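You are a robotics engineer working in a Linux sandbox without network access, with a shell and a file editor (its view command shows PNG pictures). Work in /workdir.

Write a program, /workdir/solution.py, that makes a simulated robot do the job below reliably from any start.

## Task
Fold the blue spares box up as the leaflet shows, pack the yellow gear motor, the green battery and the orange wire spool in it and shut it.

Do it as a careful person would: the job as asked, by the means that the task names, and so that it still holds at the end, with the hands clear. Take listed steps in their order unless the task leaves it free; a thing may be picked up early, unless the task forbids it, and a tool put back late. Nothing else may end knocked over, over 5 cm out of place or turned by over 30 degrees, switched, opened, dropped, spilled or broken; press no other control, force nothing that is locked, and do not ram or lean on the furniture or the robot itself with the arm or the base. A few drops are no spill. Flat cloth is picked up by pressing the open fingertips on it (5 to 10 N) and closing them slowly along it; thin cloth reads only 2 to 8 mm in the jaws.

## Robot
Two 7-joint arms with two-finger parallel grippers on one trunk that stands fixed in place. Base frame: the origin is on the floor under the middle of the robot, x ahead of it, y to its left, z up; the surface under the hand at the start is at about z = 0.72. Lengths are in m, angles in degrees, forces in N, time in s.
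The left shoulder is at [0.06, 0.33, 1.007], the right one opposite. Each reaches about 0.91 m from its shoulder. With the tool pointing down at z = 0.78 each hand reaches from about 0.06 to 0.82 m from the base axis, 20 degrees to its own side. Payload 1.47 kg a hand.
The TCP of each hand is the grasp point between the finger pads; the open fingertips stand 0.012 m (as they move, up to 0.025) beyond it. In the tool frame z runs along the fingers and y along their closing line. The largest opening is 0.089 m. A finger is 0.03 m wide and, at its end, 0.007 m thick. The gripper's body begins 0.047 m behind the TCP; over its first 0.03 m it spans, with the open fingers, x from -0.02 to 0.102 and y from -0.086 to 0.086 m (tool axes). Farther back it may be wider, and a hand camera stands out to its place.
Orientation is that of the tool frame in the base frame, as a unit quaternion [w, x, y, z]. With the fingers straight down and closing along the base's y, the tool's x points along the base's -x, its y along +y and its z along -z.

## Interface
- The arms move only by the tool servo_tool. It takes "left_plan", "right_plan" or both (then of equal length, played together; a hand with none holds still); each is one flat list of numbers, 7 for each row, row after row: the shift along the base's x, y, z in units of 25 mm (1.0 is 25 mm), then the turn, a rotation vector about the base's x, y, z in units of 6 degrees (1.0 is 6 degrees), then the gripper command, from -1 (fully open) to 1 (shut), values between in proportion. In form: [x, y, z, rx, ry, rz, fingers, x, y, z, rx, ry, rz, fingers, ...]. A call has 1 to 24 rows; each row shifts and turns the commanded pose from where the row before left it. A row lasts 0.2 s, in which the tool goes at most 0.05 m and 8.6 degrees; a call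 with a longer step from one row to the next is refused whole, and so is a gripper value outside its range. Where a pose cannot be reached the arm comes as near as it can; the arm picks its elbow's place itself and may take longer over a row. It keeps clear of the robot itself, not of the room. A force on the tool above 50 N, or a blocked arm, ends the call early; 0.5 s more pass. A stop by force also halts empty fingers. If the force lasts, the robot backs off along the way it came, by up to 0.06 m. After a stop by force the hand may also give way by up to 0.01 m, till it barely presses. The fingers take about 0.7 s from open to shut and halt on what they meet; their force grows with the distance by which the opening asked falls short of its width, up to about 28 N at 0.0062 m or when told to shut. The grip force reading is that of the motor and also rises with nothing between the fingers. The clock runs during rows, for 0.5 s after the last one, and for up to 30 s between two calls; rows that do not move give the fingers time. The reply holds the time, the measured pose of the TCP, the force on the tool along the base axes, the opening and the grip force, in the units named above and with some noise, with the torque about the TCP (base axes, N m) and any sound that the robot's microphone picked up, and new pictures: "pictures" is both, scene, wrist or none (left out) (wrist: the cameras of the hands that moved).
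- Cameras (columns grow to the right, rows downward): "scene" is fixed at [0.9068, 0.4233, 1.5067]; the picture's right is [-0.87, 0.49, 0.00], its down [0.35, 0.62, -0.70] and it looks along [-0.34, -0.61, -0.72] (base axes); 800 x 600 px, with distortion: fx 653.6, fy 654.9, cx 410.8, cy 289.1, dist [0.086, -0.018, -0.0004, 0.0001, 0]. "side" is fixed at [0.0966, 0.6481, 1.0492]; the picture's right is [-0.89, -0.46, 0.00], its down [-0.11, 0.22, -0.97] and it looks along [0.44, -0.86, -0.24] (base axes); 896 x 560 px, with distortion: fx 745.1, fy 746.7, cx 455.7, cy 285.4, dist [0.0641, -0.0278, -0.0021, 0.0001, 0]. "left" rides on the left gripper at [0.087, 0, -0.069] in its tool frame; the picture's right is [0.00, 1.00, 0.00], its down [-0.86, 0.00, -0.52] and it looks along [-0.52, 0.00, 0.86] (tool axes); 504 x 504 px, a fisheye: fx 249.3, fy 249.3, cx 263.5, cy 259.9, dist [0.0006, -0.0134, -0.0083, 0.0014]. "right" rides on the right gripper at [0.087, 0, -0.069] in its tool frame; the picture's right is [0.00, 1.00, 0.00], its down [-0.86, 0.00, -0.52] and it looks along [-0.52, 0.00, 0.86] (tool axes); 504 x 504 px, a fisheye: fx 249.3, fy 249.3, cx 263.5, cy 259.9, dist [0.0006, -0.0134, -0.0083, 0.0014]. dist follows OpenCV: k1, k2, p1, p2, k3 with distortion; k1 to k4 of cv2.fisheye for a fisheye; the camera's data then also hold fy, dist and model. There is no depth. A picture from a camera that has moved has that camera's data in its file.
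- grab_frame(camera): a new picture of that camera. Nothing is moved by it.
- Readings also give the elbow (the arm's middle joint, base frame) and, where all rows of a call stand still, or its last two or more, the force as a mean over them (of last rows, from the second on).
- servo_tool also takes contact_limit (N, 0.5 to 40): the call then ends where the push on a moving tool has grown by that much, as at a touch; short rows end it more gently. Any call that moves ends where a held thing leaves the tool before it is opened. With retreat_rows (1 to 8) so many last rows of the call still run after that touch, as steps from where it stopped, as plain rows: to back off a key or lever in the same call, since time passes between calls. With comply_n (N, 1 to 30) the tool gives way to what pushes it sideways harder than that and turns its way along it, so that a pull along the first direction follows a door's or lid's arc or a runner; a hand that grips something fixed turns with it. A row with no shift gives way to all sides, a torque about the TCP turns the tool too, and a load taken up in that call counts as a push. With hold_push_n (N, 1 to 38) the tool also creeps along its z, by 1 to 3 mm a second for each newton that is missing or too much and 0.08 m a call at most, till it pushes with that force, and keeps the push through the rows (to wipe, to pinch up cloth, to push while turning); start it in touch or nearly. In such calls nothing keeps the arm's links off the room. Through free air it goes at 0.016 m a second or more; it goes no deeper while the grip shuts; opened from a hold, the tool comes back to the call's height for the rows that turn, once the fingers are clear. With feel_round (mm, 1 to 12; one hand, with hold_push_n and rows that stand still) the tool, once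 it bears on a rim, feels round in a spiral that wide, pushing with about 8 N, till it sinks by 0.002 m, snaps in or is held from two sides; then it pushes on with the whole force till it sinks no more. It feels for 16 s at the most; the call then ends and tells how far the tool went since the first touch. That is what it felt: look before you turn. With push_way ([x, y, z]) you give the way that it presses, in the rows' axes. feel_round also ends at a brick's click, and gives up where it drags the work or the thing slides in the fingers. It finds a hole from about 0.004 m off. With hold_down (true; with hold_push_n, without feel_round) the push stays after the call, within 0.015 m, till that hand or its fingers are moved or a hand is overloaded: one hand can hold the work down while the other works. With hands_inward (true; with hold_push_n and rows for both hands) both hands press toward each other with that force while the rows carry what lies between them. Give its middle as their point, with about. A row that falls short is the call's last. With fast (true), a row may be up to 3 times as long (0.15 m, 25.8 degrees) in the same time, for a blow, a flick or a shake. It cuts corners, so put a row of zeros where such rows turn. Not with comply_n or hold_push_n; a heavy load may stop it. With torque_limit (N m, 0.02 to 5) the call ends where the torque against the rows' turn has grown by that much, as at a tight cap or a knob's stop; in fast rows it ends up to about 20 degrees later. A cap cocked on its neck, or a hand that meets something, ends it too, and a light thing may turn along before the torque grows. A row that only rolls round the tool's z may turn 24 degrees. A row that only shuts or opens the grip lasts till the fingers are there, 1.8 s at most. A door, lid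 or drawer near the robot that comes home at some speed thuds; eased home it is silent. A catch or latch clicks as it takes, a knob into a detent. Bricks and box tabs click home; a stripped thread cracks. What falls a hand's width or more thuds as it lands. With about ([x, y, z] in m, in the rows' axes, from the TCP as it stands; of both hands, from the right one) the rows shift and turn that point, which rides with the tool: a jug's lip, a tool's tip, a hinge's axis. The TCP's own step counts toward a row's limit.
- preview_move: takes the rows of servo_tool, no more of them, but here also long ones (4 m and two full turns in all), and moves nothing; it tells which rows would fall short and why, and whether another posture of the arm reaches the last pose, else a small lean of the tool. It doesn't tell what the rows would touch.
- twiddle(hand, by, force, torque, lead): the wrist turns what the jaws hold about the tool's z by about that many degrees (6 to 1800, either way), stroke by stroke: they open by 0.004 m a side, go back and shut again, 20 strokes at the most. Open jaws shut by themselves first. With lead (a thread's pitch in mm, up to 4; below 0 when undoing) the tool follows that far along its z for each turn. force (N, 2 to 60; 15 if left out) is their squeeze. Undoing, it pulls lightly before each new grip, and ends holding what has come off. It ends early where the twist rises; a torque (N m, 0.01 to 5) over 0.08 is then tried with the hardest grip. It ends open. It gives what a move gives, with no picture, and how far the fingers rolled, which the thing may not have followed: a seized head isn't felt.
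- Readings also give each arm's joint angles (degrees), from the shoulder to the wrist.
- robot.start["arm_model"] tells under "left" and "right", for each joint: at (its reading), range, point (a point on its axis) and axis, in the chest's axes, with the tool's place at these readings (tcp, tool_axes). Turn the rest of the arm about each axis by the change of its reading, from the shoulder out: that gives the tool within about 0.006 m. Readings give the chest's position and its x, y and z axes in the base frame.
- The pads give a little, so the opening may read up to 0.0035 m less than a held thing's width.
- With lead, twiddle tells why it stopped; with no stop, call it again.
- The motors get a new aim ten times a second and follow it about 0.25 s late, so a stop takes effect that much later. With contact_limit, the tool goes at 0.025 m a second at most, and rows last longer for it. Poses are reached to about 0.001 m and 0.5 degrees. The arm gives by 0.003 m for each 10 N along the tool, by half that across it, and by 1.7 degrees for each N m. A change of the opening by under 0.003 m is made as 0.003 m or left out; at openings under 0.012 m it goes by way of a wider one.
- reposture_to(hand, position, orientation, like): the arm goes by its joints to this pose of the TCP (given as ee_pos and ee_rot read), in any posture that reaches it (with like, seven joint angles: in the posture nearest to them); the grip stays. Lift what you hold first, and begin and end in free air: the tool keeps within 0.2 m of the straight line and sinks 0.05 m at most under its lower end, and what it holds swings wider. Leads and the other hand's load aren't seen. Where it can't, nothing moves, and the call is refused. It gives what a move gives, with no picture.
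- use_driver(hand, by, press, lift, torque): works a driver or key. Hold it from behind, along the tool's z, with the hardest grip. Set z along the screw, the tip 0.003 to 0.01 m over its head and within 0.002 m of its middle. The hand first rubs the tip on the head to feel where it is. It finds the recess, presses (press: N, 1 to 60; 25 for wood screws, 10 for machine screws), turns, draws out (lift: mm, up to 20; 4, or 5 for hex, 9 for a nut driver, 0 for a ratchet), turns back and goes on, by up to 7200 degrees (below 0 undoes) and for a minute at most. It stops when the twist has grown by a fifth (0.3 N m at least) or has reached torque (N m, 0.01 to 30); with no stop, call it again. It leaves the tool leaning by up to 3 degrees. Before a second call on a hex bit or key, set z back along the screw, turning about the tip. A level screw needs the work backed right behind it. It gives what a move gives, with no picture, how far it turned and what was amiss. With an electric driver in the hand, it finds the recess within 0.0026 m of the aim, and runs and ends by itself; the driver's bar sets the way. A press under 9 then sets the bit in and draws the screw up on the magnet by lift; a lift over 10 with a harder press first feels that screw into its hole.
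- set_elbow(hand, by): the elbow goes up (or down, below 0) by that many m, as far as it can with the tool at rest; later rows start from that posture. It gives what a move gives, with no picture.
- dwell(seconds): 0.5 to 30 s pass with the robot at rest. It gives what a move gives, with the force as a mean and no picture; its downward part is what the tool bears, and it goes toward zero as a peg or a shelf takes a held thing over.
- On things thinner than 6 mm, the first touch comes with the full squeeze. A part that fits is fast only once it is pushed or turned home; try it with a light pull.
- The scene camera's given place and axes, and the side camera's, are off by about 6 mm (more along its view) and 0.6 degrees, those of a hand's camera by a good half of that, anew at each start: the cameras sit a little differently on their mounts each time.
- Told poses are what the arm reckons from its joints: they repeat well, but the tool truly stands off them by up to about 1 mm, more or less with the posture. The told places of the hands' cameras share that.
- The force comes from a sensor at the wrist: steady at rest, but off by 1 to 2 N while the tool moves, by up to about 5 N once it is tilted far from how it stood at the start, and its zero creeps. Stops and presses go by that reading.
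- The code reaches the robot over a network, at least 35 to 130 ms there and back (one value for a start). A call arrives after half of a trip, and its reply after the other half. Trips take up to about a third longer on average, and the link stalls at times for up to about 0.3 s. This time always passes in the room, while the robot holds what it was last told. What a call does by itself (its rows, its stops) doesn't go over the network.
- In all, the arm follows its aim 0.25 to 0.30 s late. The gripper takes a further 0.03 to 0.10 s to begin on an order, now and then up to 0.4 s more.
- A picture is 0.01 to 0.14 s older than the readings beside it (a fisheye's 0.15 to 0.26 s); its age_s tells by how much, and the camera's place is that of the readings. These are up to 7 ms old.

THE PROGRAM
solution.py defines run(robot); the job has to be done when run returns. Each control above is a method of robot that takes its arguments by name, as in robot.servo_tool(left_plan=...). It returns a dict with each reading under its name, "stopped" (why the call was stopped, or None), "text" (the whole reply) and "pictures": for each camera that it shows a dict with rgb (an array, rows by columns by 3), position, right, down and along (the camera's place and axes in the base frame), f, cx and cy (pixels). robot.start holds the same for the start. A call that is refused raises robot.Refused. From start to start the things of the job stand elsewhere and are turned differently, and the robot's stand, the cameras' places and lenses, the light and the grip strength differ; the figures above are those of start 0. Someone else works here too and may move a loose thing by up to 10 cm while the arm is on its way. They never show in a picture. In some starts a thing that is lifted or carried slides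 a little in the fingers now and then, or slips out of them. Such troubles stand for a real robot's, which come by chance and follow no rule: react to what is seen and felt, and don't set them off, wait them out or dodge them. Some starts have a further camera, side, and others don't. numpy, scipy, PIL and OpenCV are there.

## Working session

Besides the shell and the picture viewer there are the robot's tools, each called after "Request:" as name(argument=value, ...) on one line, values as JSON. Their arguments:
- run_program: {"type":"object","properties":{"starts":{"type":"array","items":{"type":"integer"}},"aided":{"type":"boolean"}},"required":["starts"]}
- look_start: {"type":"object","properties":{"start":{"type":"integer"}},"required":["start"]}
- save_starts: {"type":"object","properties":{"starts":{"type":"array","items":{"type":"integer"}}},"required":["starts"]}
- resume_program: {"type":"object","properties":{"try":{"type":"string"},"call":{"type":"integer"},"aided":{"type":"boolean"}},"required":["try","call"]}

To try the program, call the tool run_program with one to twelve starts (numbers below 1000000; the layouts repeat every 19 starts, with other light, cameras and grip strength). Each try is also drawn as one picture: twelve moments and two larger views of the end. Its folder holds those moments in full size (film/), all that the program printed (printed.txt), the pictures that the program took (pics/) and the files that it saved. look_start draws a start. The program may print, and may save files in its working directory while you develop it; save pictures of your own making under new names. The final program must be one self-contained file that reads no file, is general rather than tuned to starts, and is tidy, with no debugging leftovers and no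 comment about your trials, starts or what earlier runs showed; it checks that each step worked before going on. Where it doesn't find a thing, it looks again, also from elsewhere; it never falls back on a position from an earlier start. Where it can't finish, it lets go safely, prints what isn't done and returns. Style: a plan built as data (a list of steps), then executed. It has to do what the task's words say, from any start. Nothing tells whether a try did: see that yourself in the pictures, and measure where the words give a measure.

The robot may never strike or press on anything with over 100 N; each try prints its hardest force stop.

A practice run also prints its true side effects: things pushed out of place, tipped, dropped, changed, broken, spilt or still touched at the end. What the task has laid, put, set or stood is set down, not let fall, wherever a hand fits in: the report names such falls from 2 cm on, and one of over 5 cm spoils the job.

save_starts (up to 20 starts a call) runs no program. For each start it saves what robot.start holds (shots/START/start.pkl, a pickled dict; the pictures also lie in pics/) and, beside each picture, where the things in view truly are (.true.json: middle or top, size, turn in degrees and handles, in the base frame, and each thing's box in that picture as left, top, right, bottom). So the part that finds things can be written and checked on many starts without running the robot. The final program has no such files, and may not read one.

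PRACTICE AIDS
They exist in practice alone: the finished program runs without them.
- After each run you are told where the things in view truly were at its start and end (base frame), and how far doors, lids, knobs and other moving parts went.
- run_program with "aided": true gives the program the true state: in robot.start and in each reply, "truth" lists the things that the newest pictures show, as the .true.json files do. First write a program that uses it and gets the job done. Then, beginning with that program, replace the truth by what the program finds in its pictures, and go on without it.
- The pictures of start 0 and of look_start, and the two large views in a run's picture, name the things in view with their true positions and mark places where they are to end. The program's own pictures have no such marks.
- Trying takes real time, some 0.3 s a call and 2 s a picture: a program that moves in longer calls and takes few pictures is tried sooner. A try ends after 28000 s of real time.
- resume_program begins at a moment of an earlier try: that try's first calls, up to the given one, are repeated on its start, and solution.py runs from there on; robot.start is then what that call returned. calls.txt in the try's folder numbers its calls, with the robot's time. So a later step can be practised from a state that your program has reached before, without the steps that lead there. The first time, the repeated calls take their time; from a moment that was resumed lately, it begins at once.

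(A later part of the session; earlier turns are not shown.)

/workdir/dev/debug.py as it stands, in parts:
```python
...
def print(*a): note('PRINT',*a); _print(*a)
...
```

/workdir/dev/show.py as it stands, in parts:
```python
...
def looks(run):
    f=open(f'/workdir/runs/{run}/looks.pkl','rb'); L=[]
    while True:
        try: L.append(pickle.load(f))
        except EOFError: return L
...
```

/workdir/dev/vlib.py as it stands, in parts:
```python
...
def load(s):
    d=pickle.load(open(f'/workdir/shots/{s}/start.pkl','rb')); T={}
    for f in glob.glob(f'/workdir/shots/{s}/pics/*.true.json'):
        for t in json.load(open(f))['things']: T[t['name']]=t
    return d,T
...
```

View /workdir/tmp.png

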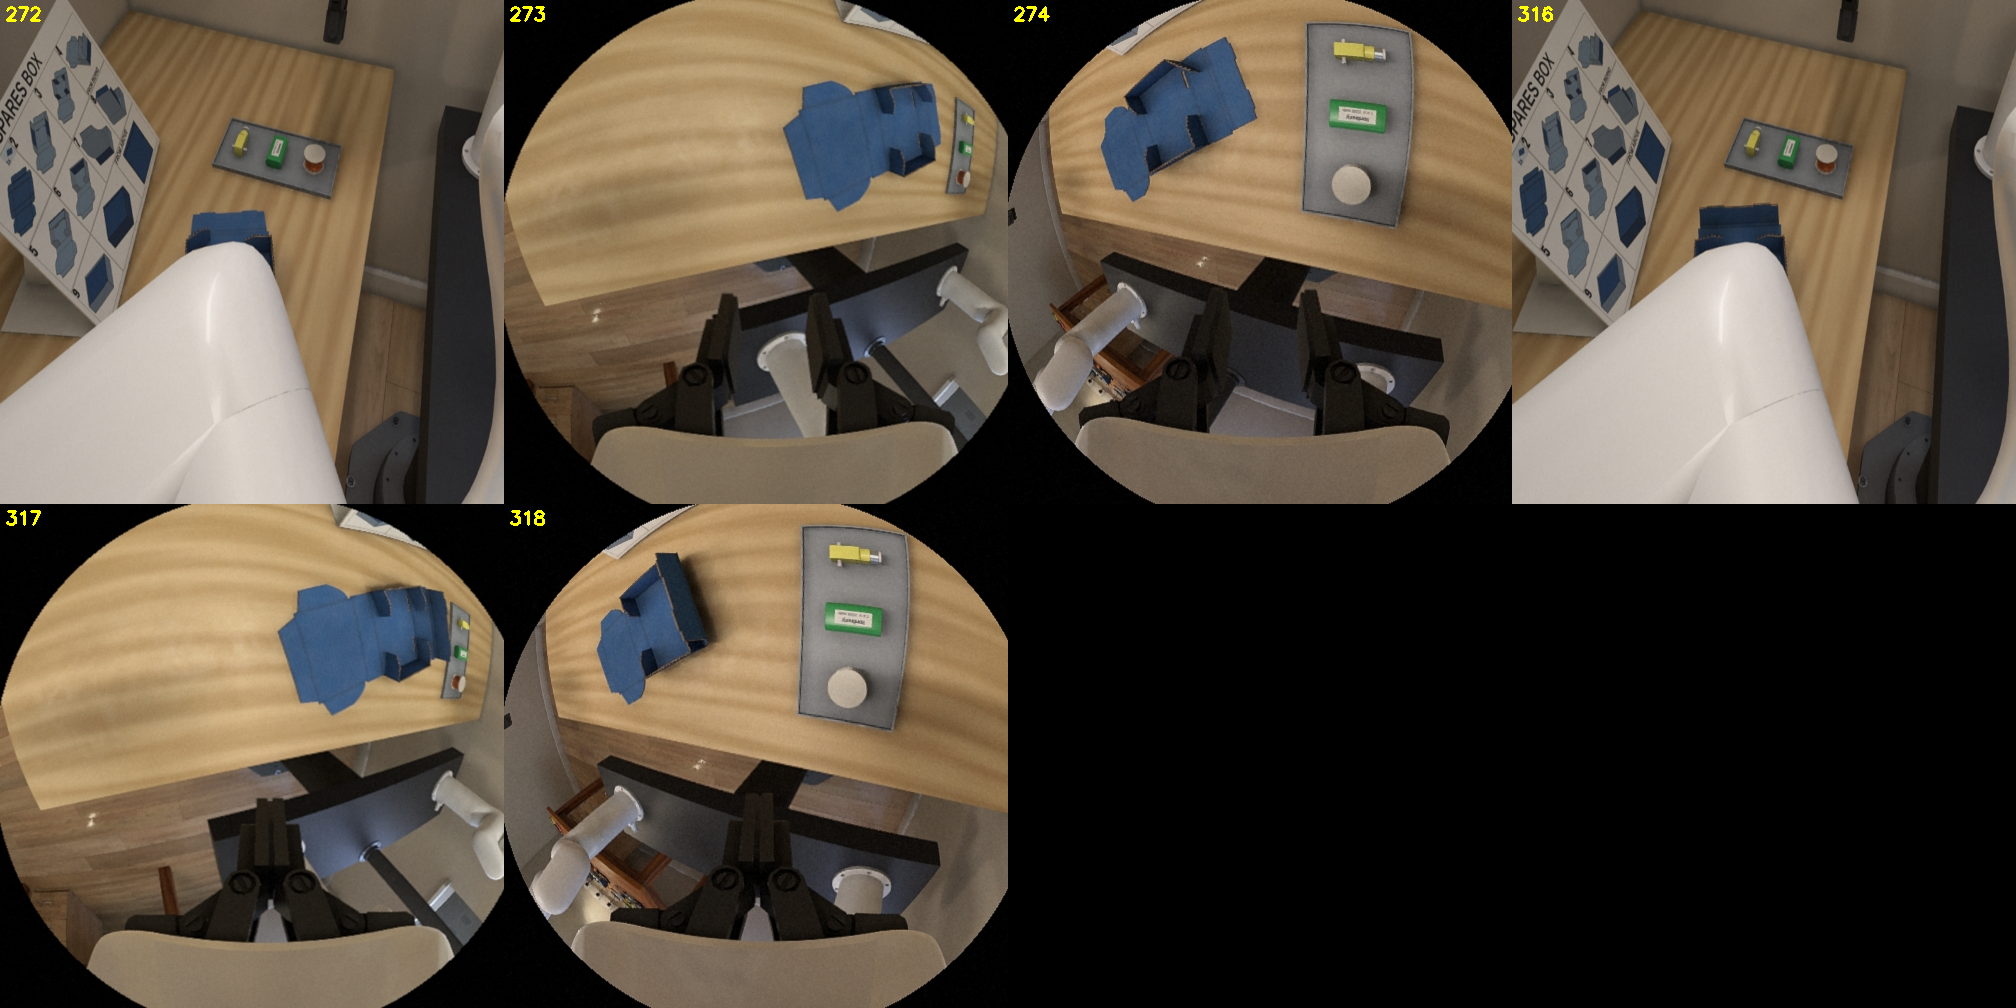

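```bash
cd /workdir && cat runs/055_start4/log.txt | sed -n 1,34p | cut -c1-210; python3 - <<'E'
import pickle
f=open('/workdir/runs/055_start4/looks.pkl','rb')
L=pickle.load(f)
for i in range(12): L=pickle.load(f)
for k,v in L['truth'].items(): print(k,v)
E
```

```text
  41    57 survey [491.1  25.7 720.1  43.3] err[-0.5 -2.4  0.1  0.2] [2314    4] edge 295.0 wall -595.0
  41    57 STEP fold the right side
  44    64   over right [246   0] [ 31  12   0 127  50  32  -7]
  51    76   crew left   merit [0.8] [ 0.4  0.4 -0.9]  hold F [-0.3  0.3 28.5]
  83   131   look [490.9  25.2 720.1  43.5] err[-0.5 -2.8  0.1 -0.5] [479  19] RS 91/93? RFE -35/-35? RBE -20/-35
  83   131 STEP fold the left side
  83   131   slide ((0, 'left', 1), 4, array([530.9,  65.2, 720.1,  13.5]), array([0.5, 0.7, 0.8, 1. , 0.6, 1. , 1. , 0.7, 0.7, 0.8, 0.8, 0.3, 0.7, 1. , 1. , 0.8, 1. , 0.5])) 5.6s
  87   142   over left [204   4] [ 25  22   1 107   0  50 -19]
  99   158   look [530.4  65.9 720.1  13.3] err[-0.4 -3.   0.1  0. ] [590  75] RS 91/90? RFE -35/-35 RBE -20/-35?
 102   161   over left [248   1] [20 45  0 70 15 90 30]
 109   173   crew right  mirror merit [0.5] [ 0.5  0.  -0.9]  hold F [-0.2  0.3 29.5]
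 139   227   look [533.   66.4 720.1  13. ] err[ 0.1 -2.7  0.1  0.2] [564  81] RS 91/90? RFE -35/-35? RBE -20/-35? LS 86/86 LFE -12/-13 LBE -13/-13
 139   227 STEP fold the right front ear in
 142   233   over right [188   2] [ 52  33   1  93 -37  56  17]
 149   244   crew left  mirror merit [0.7] [ 0.4  0.4 -0.9]  hold F [ 1.9 -0.3 27.8]
 166   278   look [532.8  77.4 720.1  20.6] err[-0.2 -2.5  0.1 -0.1] [459  49] RS 90/91? RFE 90/55? RBE -20/-35 LS 86/86 LFE -12/-13 LBE -13/-13?
 166   278 STEP fold the left front ear in
 169   282   over left [252   2] [ 12  23   0 107  34  60 -32]
 176   293   crew right   merit [0.9] [ 0.3  0.4 -0.9]  hold F [ 0.7  0.3 29.4]
 192   326   look [533.6  77.  720.1  20.5] err[-0.  -2.8  0.1  0.1] [529  50] RS 90/91? RFE 90/55 RBE -20/-35? LS 78/79 LFE 92/89 LBE -13/-13?
 192   326 STEP fold the right back ear in
 195   330   over right [189  27] [ 29  29   1 100  38  51  74]
 202   341   crew left   merit [1.] [ 0.   0.5 -0.9]  hold F [-1.1  0.  28.3]
 219   378   look [533.6  77.2 720.1  20.4] err[-0.5 -2.6  0.1 -0.3] [582  53] RS 85/84? RFE 90/55 RBE 90/99? LS 78/79 LFE 92/89 LBE -13/-13?
 219   378 STEP fold the left back ear in
 222   382   over right [169  21] [27 35  1 90 36 54 76]
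 229   393   crew left  mirror merit [0.6] [-0.   0.5 -0.9]  hold F [ 0.7  0.7 28.2]
 246   431   look [534.6  77.8 720.1  20.5] err[-0.3 -2.   0.1 -0.2] [564  53] RS 85/84? RFE 90/54 RBE 90/99? LS 78/78 LFE 92/89 LBE 88/100?
 246   431 STEP square the right side
 246   431   crew left   merit [1.] None  hold F 
 249   437   over left [167   2] [ 22  30   0  94   0  55 132]
 260   457   look [536.4  78.1 720.1  20.5] err[-0.2 -2.7  0.1 -0. ] [549  54] RS 89/90? RFE 90/54 RBE 90/99? LS 78/78 LFE 92/89 LBE 88/100?
 260   457 STEP square the left side
 260   457   crew right  mirror merit [1.] None  hold F 
green battery {'name': 'green battery', 'centre': [0.524, -0.224, 0.733], 'size': [0.068, 0.037, 0.019], 'yaw': 90.0, 'tilt': 0, 'foot_top_z': [0.724, 0.743]}
right back ear {'name': 'blue spares box right back ear', 'centre': [0.571, 0.152, 0.744], 'handles': [[0.555, 0.144, 0.742]], 'moves': 'turns', 'axis': [0.1, 0.04, 0.99], 'pivot': [0.591, 0.164, 0.743], 'now': 98.9, 'shut_open': [90.0, 0.0]}
blue spares box {'name': 'blue spares box', 'centre': [0.533, 0.08, 0.721], 'size': [0.163, 0.123, 0.003], 'yaw': 21.0, 'tilt': 0, 'foot_top_z': [0.72, 0.723]}
yellow gear motor {'name': 'yellow gear motor', 'centre': [0.61, -0.225, 0.735], 'size': [0.036, 0.061, 0.022], 'yaw': -180.0, 'tilt': 0, 'foot_top_z': [0.724, 0.746]}
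left side {'name': 'blue spares box left side', 'centre': [0.453, 0.05, 0.742], 'moves': 'turns', 'axis': [-0.35, 0.94, 0.0], 'pivot': [0.457, 0.051, 0.721], 'now': 79.1, 'shut_open': [90.0, 0.0]}
front wall {'name': 'blue spares box front wall', 'centre': [0.562, 0.003, 0.722], 'moves': 'turns', 'axis': [-0.94, -0.35, 0.0], 'pivot': [0.555, 0.022, 0.722], 'now': 0.0, 'shut_open': [90.0, 0.0]}
wall top {'name': 'blue spares box wall top', 'centre': [0.57, -0.02, 0.722], 'moves': 'turns', 'axis': [-0.94, -0.35, 0.0], 'pivot': [0.569, -0.016, 0.722], 'now': 0.0, 'shut_open': [90.0, 0.0]}
inner wall {'name': 'blue spares box inner wall', 'centre': [0.579, -0.042, 0.722], 'handles': [[0.583, -0.053, 0.722]], 'moves': 'turns', 'axis': [-0.94, -0.35, 0.0], 'pivot': [0.571, -0.023, 0.722], 'now': -0.0, 'shut_open': [90.0, 0.0]}
right side {'name': 'blue spares box right side', 'centre': [0.611, 0.109, 0.742], 'moves': 'turns', 'axis': [0.35, -0.94, 0.0], 'pivot': [0.609, 0.108, 0.721], 'now': 83.7, 'shut_open': [90.0, 0.0]}
orange wire spool {'name': 'orange wire spool', 'centre': [0.437, -0.224, 0.738], 'size': [0.048, 0.048, 0.028], 'yaw': 90.0, 'tilt': 0, 'foot_top_z': [0.724, 0.752]}
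back wall {'name': 'blue spares box back wall', 'centre': [0.504, 0.157, 0.722], 'moves': 'turns', 'axis': [0.94, 0.35, 0.0], 'pivot': [0.511, 0.137, 0.721], 'now': 0.0, 'shut_open': [90.0, 0.0]}
left back ear {'name': 'blue spares box left back ear', 'centre': [0.42, 0.124, 0.741], 'handles': [[0.412, 0.139, 0.732]], 'moves': 'turns', 'axis': [0.18, 0.07, -0.98], 'pivot': [0.432, 0.104, 0.742], 'now': -12.9, 'shut_open': [90.0, 0.0]}
lid {'name': 'blue spares box lid', 'centre': [0.477, 0.229, 0.722], 'moves': 'turns', 'axis': [0.94, 0.35, 0.0], 'pivot': [0.497, 0.176, 0.722], 'now': 0.0, 'shut_open': [90.0, 0.0]}
right front ear {'name': 'blue spares box right front ear', 'centre': [0.618, 0.033, 0.744], 'handles': [[0.606, 0.017, 0.742]], 'moves': 'turns', 'axis': [-0.1, -0.04, -0.99], 'pivot': [0.632, 0.055, 0.743], 'now': 54.6, 'shut_open': [90.0, 0.0]}
left front ear {'name': 'blue spares box left front ear', 'centre': [0.497, 0.004, 0.746], 'handles': [[0.517, 0.011, 0.742]], 'moves': 'turns', 'axis': [-0.18, -0.07, 0.98], 'pivot': [0.473, -0.005, 0.742], 'now': 89.2, 'shut_open': [90.0, 0.0]}
inside {'name': 'blue spares box inside', 'top': [0.532, 0.081, 0.723], 'size': [0.136, 0.086], 'yaw': 21.0}
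```

```bash
cd /workdir && awk '$1>=141 && $1<=162' runs/055_start4/trace.txt; for s in 1 3 6 7 16 17; do echo == $s; sed -n 1,22p runs/055_start$s/log.txt | awk '/ear in/{exit} {print}' | cut -c1-220; done
```

```text
141 232.7 r 2 c-[-110.5  -77.8  109.4] c+[-89.3 -99.  109.4] F[0.3 0.1 0.1] g0.0 
143 234.1 r 3 c-[-110.8  -78.6   56.1] c+[-89.5 -99.7  56.1] F[-0.1  0.2 -0.4] g0.0 
144 236.5 r 9 c-[-110.6  -78.4   12.5] c+[-89.4 -99.6  12.5] F[-0.   0.1 -0.2] g0.0 
145 238.3 r 7 c-[-110.5  -78.4    5.3] c+[-89.3 -99.6   5.3] F[-0.4  0.2  0.1] g0.0 STOP
146 239.8 r 4 c-[-110.   -79.     3.8] c+[ -88.7 -100.2    3.9] F[-3.   1.6  8.7] g0.0 
147 241.2 r 4 c-[-109.9  -79.1    3.3] c+[ -88.6 -100.3    3.6] F[-5.2  4.1 20.4] g0.0 
148 242.6 r 4 c-[-109.7  -79.3    3.1] c+[ -88.4 -100.4    3.5] F[-3.5  2.2 27.8] g0.0 
149 244.1 r 4 c-[-109.7  -79.3    3.1] c+[ -88.4 -100.4    3.8] F[ 1.9 -0.3 27.8] g0.0 
151 248.8 l 2 c-[ 28.7   1.9 109.9] c+[ 28.7  31.9 110. ] F[0.2 0.2 0.5] g0.0 
152 250.0 l 3 c-[34.2  0.2 55.7] c+[34.2 30.2 55.8] F[-0.2 -0.1  0.3] g0.0 
153 252.6 l 10 c-[34.6 -0.   8.8] c+[34.6 30.   8.9] F[-0.2 -0.1  0. ] g0.0 
154 258.1 l 24 c-[-29.9 -24.3  10.8] c+[-30.1   5.7  11.2] F[ 2.4 12.3 -0.1] g0.0 
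156 267.3 l 10 c-[-26.8  11.    8.3] c+[-26.8  41.    8.4] F[ 0.  -0.5 -0.1] g0.0 
157 268.9 l 5 c-[601.7  11.4 829.7] c+[608.4 -17.8 829.8] F[-0.4  0.3  0. ] g0.0 
158 270.0 r 2 c-[498.   87.8 723.7] c+[513.6 113.4 724.1] F[-4.3  4.1 14.2] g0.0 
159 272.0 r 5 c-[500.1  79.2 820.5] c+[516.  104.7 820.5] F[-0.   0.1 -0.3] g0.0 
161 275.0 r 2 c-[500.   79.1 829.6] c+[515.8 104.6 829.5] F[-0.1 -0.2 -0.1] g0.0 
== 1
  41    56 survey [403.2 119.7 720.2   4.9] err[-1.2 -1.9  0.2 -0.1] [2518    5] edge 195.0 wall -640.0
  41    56 STEP fold the left side
  44    65   over left [174   2] [ 14  10   0 125  30  61 135]
  51    76   crew right  mirror merit [0.5] [ 0.4 -0.4 -0.9]  hold F [ 0.2 -0.8 29.2]
  79   129   look [404.8 120.  720.2   5. ] err[-0.6 -2.2  0.2 -0.2] [600   0] LS 7/8 LFE -1/-0 LBE -0/0?
  79   129 PRINT fold the left side: the left side stands at 7 degrees
  79   129   slide None 0.7s
  82   133   over right [240   1] [39 32  0 93 33 62 62]
  89   145   crew left  mirror merit [0.6] [ 0.4  0.4 -0.9]  hold F [ 0.8 -0.1 30.1]
 119   197   look [407.3 122.  720.2   4.7] err[-0.5 -1.6  0.2 -0.1] [534   1] LS 86/86 LFE -14/-13 LBE -12/-13?
 119   197 STEP fold the right side
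 119   197   slide ((0, 'right', 0), 8, array([447.3, 282. , 720.2,  19.7]), array([ 0.9,  0.5,  1. ,  1. , -0. ,  1. ,  1. ,  0.9,  0.5,  0.5,  0.4, -0.4,  0.5,  1. ,  0.5,  0.8,  0.6,  0.9])) 5.7s
 123   207   over right [208   7] [ 57  17   2 115  -1  47 -34]
 134   223   look [446.7 281.1 720.2  19.5] err[-0.6 -1.8  0.2 -0. ] [492   6] LS 86/87? LFE -14/-13 LBE -12/-13?
 137   228   over right [233   1] [  61   39    2   87  -38   35 -108]
 144   239   crew left   merit [0.9] [ 0.5  0.  -0.9]  hold F [ 0.9  0.4 28.8]
 176   296   look [446.8 282.2 720.2  19.8] err[ 0.2 -1.9  0.2 -0.2] [470   4] LS 86/86? LFE -14/-13 LBE -12/-13? RS 94/94? RFE -40/-39? RBE -16/-39
== 3
  41    56 survey [441.3  11.1 720.1 -53.7] err[-0.2 -3.1  0.1  0.2] [2578    9] edge 295.0 wall -640.0
  41    56 STEP fold the left side
  41    56   slide None 0.9s
  44    63   over right [164   2] [ 28  34   1  88  17  81 -57]
  51    74   crew left  mirror merit [0.2] [ 0.4 -0.4 -0.9]  hold F [ 0.2  0.7 29.2]
  80   127   look [443.7   9.1 720.1 -53.7] err[ 0.3 -2.9  0.1  0.3] [759   0] LS 23/23 LFE -0/-0? LBE -1/0
  80   127 PRINT fold the left side: the left side stands at 23 degrees
  80   127   slide None 0.6s
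  83   132   over left [222   2] [ 58  10 -13 135  55   7 -60]
  90   143   crew right  mirror merit [0.2] [-0.5  0.  -0.9]  hold F [ 0.5  0.6 29.1]
  91   143 REFUSED reposture_to it found no way there; nothing moved
  98   149   look [443.9   8.9 720.1 -53.7] err[ 0.5 -2.9  0.1  0.3] [759   1] LS 23/23 LFE 0/-0? LBE -0/0
  98   149 PRINT fold the left side: reposture_to was refused: it found no way there; nothing moved
  98   149   slide None 0.7s
 101   154   over left [222   2] [ 57  10 -12 135  55   7 -61]
 108   165   crew right flip mirror merit [0.2] [-0.5 -0.  -0.9]  hold F [ 0.7  0.5 29. ]
 109   165 REFUSED reposture_to it found no way there; nothing moved
 116   171   look [444.3   8.5 720.1 -53.6] err[ 0.5 -2.9  0.1 -0.2] [754   0] LS 23/23 LFE -0/-0? LBE -0/0
 116   171 PRINT fold the left side: reposture_to was refused: it found no way there; nothing moved
 116   171   slide None 0.6s
 119   177   over right [191   1] [   0   10   31  139  -50    2 -136]
 126   188   crew left flip mirror merit [0.2] [ 0.   0.5 -0.9]  hold F [ 0.4 -0.8 29.9]
== 6
  41    56 survey [525.7 141.2 720.1 -59.8] err[ 0.6 -1.9  0.1  0.1] [2693    2] edge 345.0 wall -640.0
  41    56 STEP fold the right side
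  44    62   over left [181   2] [  6  14   0 121  37  54 -32]
  51    73   crew right   merit [1.] [ 0.4 -0.4 -0.9]  hold F [ 0.6 -0.4 28.4]
  77   108   look [526.  142.1 720.1 -59.7] err[ 0.6 -1.6  0.1  0.2] [779   1] RS 5/7 RFE 0/-0 RBE -0/0
  77   108 PRINT fold the right side: the fingers slipped off the edge of the flap
  80   112   over left [180   2] [  6  14   1 121  37  54 -32]
  87   123   crew right   merit [1.] [ 0.4 -0.4 -0.9]  hold F [ 1.3 -0.9 28.7]
 119   177   look [525.8 143.4 720.1 -59.6] err[ 0.6 -1.7  0.1  0.3] [748   8] RS 87/88 RFE -18/-17 RBE -16/-17
 119   177 STEP fold the left side
 122   181   over right [225   0] [32 42  2 79 32 60 76]
 129   192   crew left  mirror merit [0.7] [ 0.5 -0.  -0.9]  hold F [ 0.5  0.6 29.6]
 160   248   look [528.3 142.5 720.1 -59.6] err[ 0.3 -1.9  0.1  0.3] [733  12] RS 87/88 RFE -18/-17 RBE -16/-17 LS 89/88 LFE -22/-20 LBE -19/-20
== 7
  39    53 survey [463.4  50.6 720.   25.6] err[ 0.8 -2.2  0.   0.1] [2680    2] edge 295.0 wall -640.0
  39    53 STEP fold the right side
  42    60   over right [182   2] [ 52  15   1 121 -44  43  16]
  49    72   crew left   merit [1.] [ 0.4 -0.4 -0.9]  hold F [-0.7 -0.1 29.1]
  80   126   look [462.9  50.7 720.   25.7] err[ 0.8 -2.5  0.  -0.2] [740   8] RS 89/90? RFE -25/-24 RBE -23/-24
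  80   126 STEP fold the left side
  80   126   slide ((0, 'left', 0), 2, array([502.9,  90.7, 720. ,  25.7]), array([0.3, 0.8, 0.8, 1. , 0.5, 1. , 1. , 0.9, 0.4, 0.6, 0.4, 0.5, 0.4, 0.5, 1. , 0.9, 1. , 0.7])) 4.1s
  84   138   over left [162  42] [ 27  20   0 110   0  49 142]
  96   156   look [503.3  90.9 720.   25.9] err[ 0.3 -2.5  0.  -0.4] [742   5] RS 89/90? RFE -25/-24? RBE -23/-24
  99   160   over left [237   0] [16 33  0 90 20 79 35]
 106   172   crew right  mirror merit [0.3] [ 0.5 -0.  -0.9]  hold F [ 0.7  0.5 28.5]
 135   226   look [505.5  91.6 720.   25.7] err[ 0.3 -2.4  0.  -0.2] [748   6] RS 89/90? RFE -25/-24? RBE -23/-24 LS 18/20 LFE 0/0 LBE 1/0?
 135   226 PRINT fold the left side: the left side stands at 18 degrees
 135   226   slide ((0, 'left', 0), 4, array([465.5,  51.6, 720. ,  -4.3]), array([ 0.6,  1. ,  0.7,  0.7,  0.4,  1. ,  1. , -0.1,  0.7,  0.8, -0.2, -0. ,  0.7,  0.9,  1. ,  1. ,  1. ,  0.5])) 4.1s
 139   238   over left [164  40] [ 20  23   0 104   0  51 137]
 151   256   look [465.6  51.8 720.   -4.2] err[ 0.4 -2.3  0.   0.1] [759   7] RS 89/90 RFE -25/-24 RBE -23/-24? LS 18/20? LFE 0/0 LBE 1/0?
 154   260   over right [230   0] [33 47  1 66 17 90 34]
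 161   272   crew left  mirror merit [0.6] [ 0.5  0.  -0.9]  hold F [ 0.7 -0.9 30.2]
 192   327   look [468.1  52.6 720.   -4.2] err[ 1.  -2.2  0.   0. ] [728  16] RS 89/90? RFE -25/-24 RBE -23/-24? LS 86/87 LFE -15/-16 LBE -14/-16?
== 16
  41    57 survey [496.3 172.4 720.2  35.9] err[-0.6 -2.2  0.2 -0.2] [2759    3] edge 245.0 wall -640.0
  41    57 STEP fold the right side
  44    64   over right [182   2] [ 56  31   0  98 -41  45   5]
  51    76   crew left   merit [0.8] [ 0.4 -0.3 -0.9]  hold F [ 0.  -1.  29.3]
  69   104    !! stopped in row 9 (left hand): the force on the tool passed its limit at 50 N (the readings are from after the stop); the commanded pose is n
  78   115   look [494.9 173.6 720.2  36.3] err[-0.2 -2.3  0.2 -0.2] [754   0] RS 42/44? RFE -0/-0? RBE -0/0
  78   115 PRINT fold the right side: the left arm was stopped: stopped in row 9 (left hand): the force on the tool passed its limit at 50 N (the readings are from after the stop); the commanded pose is now the measured 
  78   115   slide None 0.7s
  81   120   over right [181   1] [ 57  31   0  97 -41  45   4]
  88   132   crew left   merit [0.7] [ 0.4 -0.4 -0.9]  hold F [ 0.2 -1.  29.9]
 108   171   look [495.  174.  720.2  36.2] err[-0.5 -2.4  0.2  0.1] [750  17] RS 93/94? RFE -42/-38? RBE -0/-38
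 108   171 STEP fold the left side
 108   171   slide ((0, 'left', 0), 2, array([535. , 134. , 720.2,  21.2]), array([0.7, 0.8, 1. , 1. , 0.5, 1. , 1. , 0.5, 0.6, 0.7, 0.5, 0.3, 0.6, 1. , 1. , 1. , 1. , 0.8])) 4.5s
 112   185   over left [168   3] [ 10  15   2 116  -1  47 139]
 124   203   look [535.2 134.5 720.2  21.4] err[-0.5 -2.1  0.2  0.2] [742  29] RS 93/90? RFE -42/-38? RBE -0/-38
 127   208   over left [183   2] [  7  25   2 105  32  61  57]
 134   219   crew right  mirror merit [0.6] [ 0.4 -0.3 -0.9]  hold F [ 1.1 -0.9 28.9]
 165   277   look [538.1 135.3 720.2  21.3] err[-0.6 -1.8  0.2  0.3] [708  31] RS 93/90? RFE -42/-38? RBE -0/-38 LS 88/87 LFE -17/-16 LBE -14/-16?
== 17
  41    56 survey [454.8 121.9 720.5 110.9] err[-2.  -2.1  0.5 -0. ] [2528   12] edge 195.0 wall -595.0
  41    56 STEP fold the left side
  44    64   over left [237   1] [  9   7   1 130  36  55 -37]
  51    75   crew right  mirror merit [1.] [ 0.4  0.4 -0.9]  hold F [ 0.4  0.  27.9]
  69   104    !! stopped in row 9 (right hand): the force on the tool passed its limit at 50 N (the readings are from after the stop); the commanded pose is 
  78   114   look [455.5 124.6 720.5 111.3] err[-2.  -2.3  0.5  0. ] [609   6] LS 66/44 LFE -7/-0? LBE -9/0
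  78   114 PRINT fold the left side: the right arm was stopped: stopped in row 9 (right hand): the force on the tool passed its limit at 50 N (the readings are from after the stop); the commanded pose is now the measured
  81   117   over left [189  18] [ 11   7   0 130  36  55 -37]
  88   129   crew right  mirror merit [1.] [ 0.4  0.4 -0.9]  hold F [-0.2  1.1 29.1]
 106   164   look [455.5 125.3 720.5 111.6] err[-1.7 -2.1  0.5 -0. ] [638   6] LS 87/87 LFE -13/-13? LBE -10/-13
 106   164 STEP fold the right side
 109   168   over right [200   0] [ 37  26   1 106  40  45  78]
 116   179   crew left   merit [0.5] [ 0.5 -0.  -0.9]  hold F [-0.6  1.5 29.1]
 147   236   look [456.7 123.8 720.5 112.1] err[-2.  -2.1  0.5 -0.1] [633   3] LS 87/87 LFE -13/-13? LBE -10/-13 RS 90/90 RFE -27/-26 RBE -23/-26
```

```bash
cd /workdir && t(){ echo == $1; awk -v a=$2 -v b=$3 '$1>=a && $1<=b' runs/055_start$1/trace.txt | cut -c1-100 | sed 's/c+\[[^]]*\]//'; }; t 1 53 72; t 3 53 73; t 6 53 69; t 7 108 127; t 16 53 70; t 17 53 70; t 9 51 72
```

```text
== 1
53 80.5 r 2 c-[ 48.1  -0.1 109.9]  F[-0.3 -0.6 -0.1] g0.0 
54 81.7 r 3 c-[47.7 -0.4 55.6]  F[0.2 0.2 0.7] g0.0 
55 84.4 r 10 c-[47.5 -0.2  5.4]  F[ 0.2  0.3 -0.7] g0.0 
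56 85.4 r 2 c-[47.4 -0.2  5.5]  F[ 0.4  0.2 -0.4] g0.0 
57 87.1 r 6 c-[48.6 -0.4 -0.3]  F[-0.4 -0.3  0.4] g0.0 STOP
58 88.5 r 4 c-[42.1  0.1  0.3]  F[-0.2  0.   0.1] g0.0 
59 90.0 r 4 c-[39.5 -0.   0.1]  F[1.7 0.1 0.6] g0.0 
60 91.4 r 4 c-[39.5  0.   0. ]  F[ 6.8 -2.2  4.5] g0.0 
61 92.9 r 4 c-[39.4  0.   0. ]  F[11.  -1.4  3.7] g0.0 
62 94.1 r 3 c-[39.3  0.   0.1]  F[12.5 -0.8  2.4] g0.0 
63 95.6 r 4 c-[39.1 -0.2  2.1]  F[11.6  0.5 -0.4] g0.0 
64 97.0 r 4 c-[38.7 -0.1  4.7]  F[11.4  0.8 -0.9] g0.0 
65 98.5 r 4 c-[37.2 -0.3  9.4]  F[12.8  0.6 -1.2] g0.0 
66 99.9 r 4 c-[34.9 -0.3 16.2]  F[13.7 -1.4  0.9] g0.0 
67 101.3 r 4 c-[22.4 -0.5 23.4]  F[ 0.9 -0.1  0.2] g0.0 
68 105.2 r 16 c-[-25.7  -0.2  17.6]  F[-0.3 -0.1  0.1] g0.0 
70 115.9 r 12 c-[11.5  0.1 29.6]  F[-0.3  0.4 -0.1] g0.0 
71 117.3 r 4 c-[311.9 112.3 830.2]  F[ 0.2 -0.1  0.2] g0.0 
72 118.4 l 2 c-[442.6 113.4 725.1]  F[0.7 1.  4.1] g0.0 
== 3
53 79.3 l 2 c-[ 48.3   0.3 110.1]  F[-0.5 -0.4 -0. ] g0.0 
54 80.5 l 3 c-[47.2 -0.  55.4]  F[-0.3  0.3  0.3] g0.0 
55 83.1 l 10 c-[48.1  0.3  5.5]  F[-0.1  0.3  0.4] g0.0 
56 84.1 l 2 c-[48.   0.3  5.5]  F[0.  0.4 0.4] g0.0 
57 85.8 l 6 c-[48.1  0.3 -0.3]  F[-0.1 -0.1 -0.4] g0.0 STOP
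58 87.2 l 4 c-[42.7  0.1  0.2]  F[0.2 0.2 0.6] g0.0 
59 88.7 l 4 c-[41.9 -0.5  0.3]  F[5.6 0.8 4.5] g0.0 
60 90.1 l 4 c-[41.7 -0.5  0.3]  F[9.7 0.4 5.1] g0.0 
61 91.3 l 3 c-[41.7 -0.5  0.3]  F[12.4  0.4  5. ] g0.0 
62 92.7 l 4 c-[41.5 -0.6  0.8]  F[11.4  1.7 -0.6] g0.0 
63 94.1 l 4 c-[41.  -1.   3.8]  F[11.2  1.8 -1.2] g0.0 
64 95.5 l 4 c-[40.5 -1.   8.6]  F[12.6  1.2 -1.3] g0.0 
65 96.9 l 4 c-[38.4 -1.1 13.8]  F[13.   2.  -0.2] g0.0 
66 98.3 l 4 c-[35.4 -0.9 20.4]  F[14.9  0.   3.1] g0.0 
67 99.8 l 4 c-[30.  -1.1 28.2]  F[11.6 -0.5  4.3] g0.0 
68 101.2 l 4 c-[23.9 -0.5 34.1]  F[ 6.3 -0.6  2.4] g0.0 
69 104.6 l 14 c-[-25.5  -0.7  17.8]  F[ 0.3  0.1 -0.4] g0.0 
71 115.1 l 12 c-[11.4 -0.8 29.7]  F[ 0.   0.1 -0.3] g0.0 
72 116.5 l 4 c-[387.6  82.8 829.1]  F[-0.1  0.  -0.8] g0.0 
73 117.6 r 2 c-[457.4 -27.1 724.5]  F[ 0.3 -3.9  9.2] g0.0 
== 6
53 76.8 r 2 c-[ 47.7  -0.4 109.9]  F[-0.2 -0.1  0.2] g0.0 
54 78.0 r 3 c-[48.2 -0.2 56.3]  F[-0.1  0.1  0.1] g0.0 
55 80.7 r 10 c-[48.3 -0.6  6. ]  F[ 0.   0.2 -0.1] g0.0 
56 81.7 r 2 c-[48.2 -0.8  5.7]  F[-0.1  0.   0.1] g0.0 
57 83.5 r 6 c-[48.4 -0.5 -0.5]  F[-0.  -0.  -0.3] g0.0 STOP
58 84.9 r 4 c-[42.8  0.1  0.5]  F[-0.1 -0.1  0.1] g0.0 
59 86.3 r 4 c-[40.7 -0.2 -0. ]  F[ 1.6  0.7 -0.1] g0.0 
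60 87.7 r 4 c-[40.6 -0.1 -0.2]  F[ 5.4 -1.5  1.5] g0.0 
61 89.1 r 4 c-[40.5 -0.2 -0.2]  F[ 9.  -1.1  1.5] g0.0 
62 90.3 r 3 c-[40.6  0.2 -0.2]  F[11.3 -1.9  1.9] g0.0 
63 91.5 r 3 c-[40.4  0.4 -0.2]  F[12.2 -1.2  1.6] g0.0 
64 93.0 r 4 c-[40.1  0.2  1.9]  F[12.   0.1 -0.5] g0.0 
65 94.4 r 4 c-[39.6  0.5  4.6]  F[11.9  0.4 -0.9] g0.0 
66 95.8 r 4 c-[38.4  0.1 10.1]  F[12.4  1.  -1.4] g0.0 
67 97.2 r 4 c-[35.9  0.3 16.5]  F[13.2 -1.2  0.5] g0.0 
68 98.6 r 4 c-[19.8  0.2 21.6]  F[-0.4  0.  -0.2] g0.0 
69 100.2 r 4 c-[576.5  53.8 830.6]  F[ 0.1  0.1 -0.1] g0.0 
== 7
108 176.9 r 2 c-[ 48.4  -0.1 109.9]  F[ 0.2 -0.1 -0. ] g0.0 
109 178.2 r 3 c-[48.4 -0.4 55.6]  F[ 0.1  0.1 -0.2] g0.0 
110 180.9 r 10 c-[47.9 -0.7  6. ]  F[0.1 0.3 0.2] g0.0 
111 182.0 r 2 c-[48.4 -0.7  5.5]  F[0.1 0.2 0.1] g0.0 
112 183.7 r 6 c-[48.8  0.2 -0.2]  F[-0.1 -0.1 -0.1] g0.0 STOP
113 185.2 r 4 c-[43.  -0.3  0.4]  F[ 0.  -0.2  0. ] g0.0 
114 186.7 r 4 c-[41.  -0.4  0.1]  F[3.5 0.2 1.4] g0.0 
115 188.2 r 4 c-[40.9 -0.4  0.1]  F[10.4 -1.8  5.5] g0.0 
116 189.5 r 3 c-[40.8 -0.3  0.2]  F[12.7 -1.2  6.3] g0.0 
117 190.9 r 4 c-[40.6 -0.2  0.1]  F[11.7 -0.5  0.8] g0.0 
118 192.4 r 4 c-[40.2 -0.1  2.7]  F[10.9  0.  -0.9] g0.0 
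119 193.9 r 4 c-[39.3 -0.2  7.8]  F[11.3 -0.3 -1.4] g0.0 
120 195.4 r 4 c-[37.4 -0.1 13. ]  F[12.7 -0.6 -0.6] g0.0 
121 196.9 r 4 c-[34.3  0.1 19.7]  F[13.9 -0.4  1.9] g0.0 
122 198.4 r 4 c-[29.4  0.1 27. ]  F[12.7 -1.5  5. ] g0.0 
123 199.9 r 4 c-[19.7 -0.2 33.9]  F[2.  0.  0.5] g0.0 
124 203.4 r 14 c-[-26.3   0.1  18.2]  F[-0.1  0.1 -0.1] g0.0 
126 214.1 r 12 c-[10.9 -0.3 30.4]  F[ 0.1 -0.  -0.3] g0.0 
127 215.6 r 4 c-[422.4  51.6 829.8]  F[-0.3 -0.1 -0.4] g0.0 
== 16
53 79.6 l 2 c-[ 47.5   0.4 110. ]  F[ 0.1 -0.1  0.2] g0.0 
54 80.9 l 3 c-[47.3  0.  55.6]  F[-0.4  0.   0.2] g0.0 
55 83.5 l 10 c-[47.6 -0.1  6.4]  F[-0.1  0.1 -0. ] g0.0 
56 84.6 l 2 c-[47.6 -0.1  6.6]  F[-0.2  0.1  0.1] g0.0 
57 86.2 l 6 c-[47.1  0.1  0.4]  F[0.  0.  0.1] g0.0 STOP
58 87.7 l 4 c-[43.4 -0.3  0.4]  F[-0.  -0.1  0.2] g0.0 
59 89.1 l 4 c-[43.1 -0.3  0.3]  F[ 3.5 -0.4  0.1] g0.0 
60 90.6 l 4 c-[42.9 -0.1  2. ]  F[ 8.3 -1.6 -0.7] g0.0 
61 92.1 l 4 c-[42.8 -0.   1.8]  F[10.9 -1.  -0.1] g0.0 
62 93.3 l 3 c-[42.6  0.4  2.6]  F[13.6 -1.9 -0.4] g0.0 
63 94.8 l 4 c-[42.3  0.3  4.4]  F[12.7 -0.7 -0.7] g0.0 
64 96.3 l 4 c-[41.8  0.5  7.6]  F[12.8 -1.1 -1.1] g0.0 
65 97.7 l 4 c-[40.   0.6 13.3]  F[12.2 -1.1 -0.3] g0.0 
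66 99.2 l 4 c-[37.5  0.6 19.3]  F[11.9 -0.5  1.1] g0.0 
67 100.7 l 4 c-[33.4  0.6 25.7]  F[10.9  0.3  3.1] g0.0 
68 102.1 l 4 c-[29.1  0.7 30.6]  F[9.4 0.3 4.4] g0.0 
69 104.5 l 15 c-[ 7.3  0.1 40.8]  F[ 2.3 -0.   0.5] g0.0 STOP
70 106.1 l 4 c-[565.8 222.6 828.8]  F[-0.1 -0.1  0. ] g0.0 
== 17
53 79.5 r 2 c-[ 48.1   0.1 109.8]  F[0.1 0.3 0.1] g0.0 
54 80.7 r 3 c-[48.1  0.4 55.8]  F[-0.2  0.1  0.1] g0.0 
55 83.3 r 10 c-[48.1  0.3  5.5]  F[-0.3  0.2 -0.2] g0.0 
56 84.4 r 2 c-[48.   0.5  5.5]  F[-0.3 -0.  -0. ] g0.0 
57 86.0 r 6 c-[48.4  0.8 -0.8]  F[0.1 0.2 0.3] g0.0 STOP
58 87.4 r 4 c-[42.5 -0.5  0.1]  F[0.2 0.1 0.1] g0.0 
59 88.8 r 4 c-[40.4 -0.3  0.1]  F[2.7 0.2 0.3] g0.0 
60 90.3 r 4 c-[40.3 -0.3  0.1]  F[7.2 2.6 3.5] g0.0 
61 91.7 r 4 c-[40.2 -0.4  0. ]  F[10.2  2.8  2.6] g0.0 
62 92.9 r 3 c-[40.2 -0.7  0.1]  F[12.2  3.2  2.9] g0.0 
63 94.4 r 4 c-[39.9 -0.7  1.7]  F[11.8  0.3 -0.4] g0.0 
64 95.8 r 4 c-[39.2 -0.7  4.6]  F[12.  -0.2 -1. ] g0.0 
65 97.2 r 4 c-[38.1 -0.7 10.5]  F[12.2  0.3 -1.4] g0.0 
66 98.7 r 4 c-[36.  -0.8 16.3]  F[13.9  1.3  0.6] g0.0 
67 100.1 r 4 c-[32.8 -0.8 22.8]  F[13.1  2.4  3. ] g0.0 
68 101.6 r 4 c-[27.6 -0.9 29.5]  F[10.9  2.9  5. ] g0.0 
69 103.8 r 15 c-[ 0.8 -2.3 38.8]  F[ 2.7 -0.8 -1.3] g0.0 STOP
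70 105.2 r 4 c-[484.5  48.  831.2]  F[-0.1 -0.4 -0.2] g0.0 
== 9
51 77.2 l 2 c-[ 47.9   0.1 110.2]  F[-0.2 -0.2 -0.2] g0.0 
52 78.6 l 3 c-[48.2  1.4 55.4]  F[0.1 0.6 0.3] g0.0 
53 81.3 l 10 c-[49.   1.3  5.3]  F[0.1 0.1 0.2] g0.0 
54 82.3 l 2 c-[48.5  1.8  5.5]  F[0.1 0.1 0.2] g0.0 
55 84.0 l 6 c-[48.5  1.5 -0. ]  F[-0.  -0.2 -0. ] g0.0 STOP
56 85.4 l 4 c-[42.8 -0.5  0.2]  F[ 0.2 -0.  -0.1] g0.0 
57 86.8 l 4 c-[41.3 -0.3  0.1]  F[ 3.5 -0.4 -0.2] g0.0 
58 88.3 l 4 c-[41.1 -0.3  1.5]  F[ 8.7  0.3 -0.2] g0.0 
59 89.5 l 3 c-[41.  -0.1  2.3]  F[11.7 -0.2 -0.8] g0.0 
60 91.0 l 4 c-[40.1 -0.6  5.5]  F[12.8  0.1 -1.1] g0.0 
61 92.4 l 4 c-[39.4 -0.4  8.2]  F[12.2 -0.1 -1.5] g0.0 
62 94.1 l 4 c-[37.5 -0.3 13.9]  F[12.5 -0.7 -0.3] g0.0 
63 95.5 l 4 c-[34.9 -0.3 20.4]  F[11.5 -0.5  1.2] g0.0 
64 97.0 l 4 c-[30.9 -0.3 26. ]  F[10.5 -0.7  3. ] g0.0 
65 98.4 l 4 c-[27.1 -0.3 30.5]  F[ 9.2 -0.5  3.7] g0.0 
66 102.1 l 15 c-[-20.9  -0.1  23. ]  F[ 3.9 -0.3  7.4] g0.0 
67 103.5 l 4 c-[-22.4  -0.   21.3]  F[ 2.5 -0.3 10.9] g0.0 
68 105.2 l 3 c-[-22.7  -0.1  19.6]  F[ 2.7 -1.4 14.2] g0.0 
69 106.4 l 3 c-[-23.3  -0.1  18.2]  F[ 2.  -1.4 16.3] g0.0 
71 117.6 l 15 c-[11.7  0.6 29.3]  F[-0.1 -0.  -0.1] g0.0 
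72 119.0 l 4 c-[516.9  82.8 829.8]  F[ 0.2  0.1 -0.3] g0.0 
```

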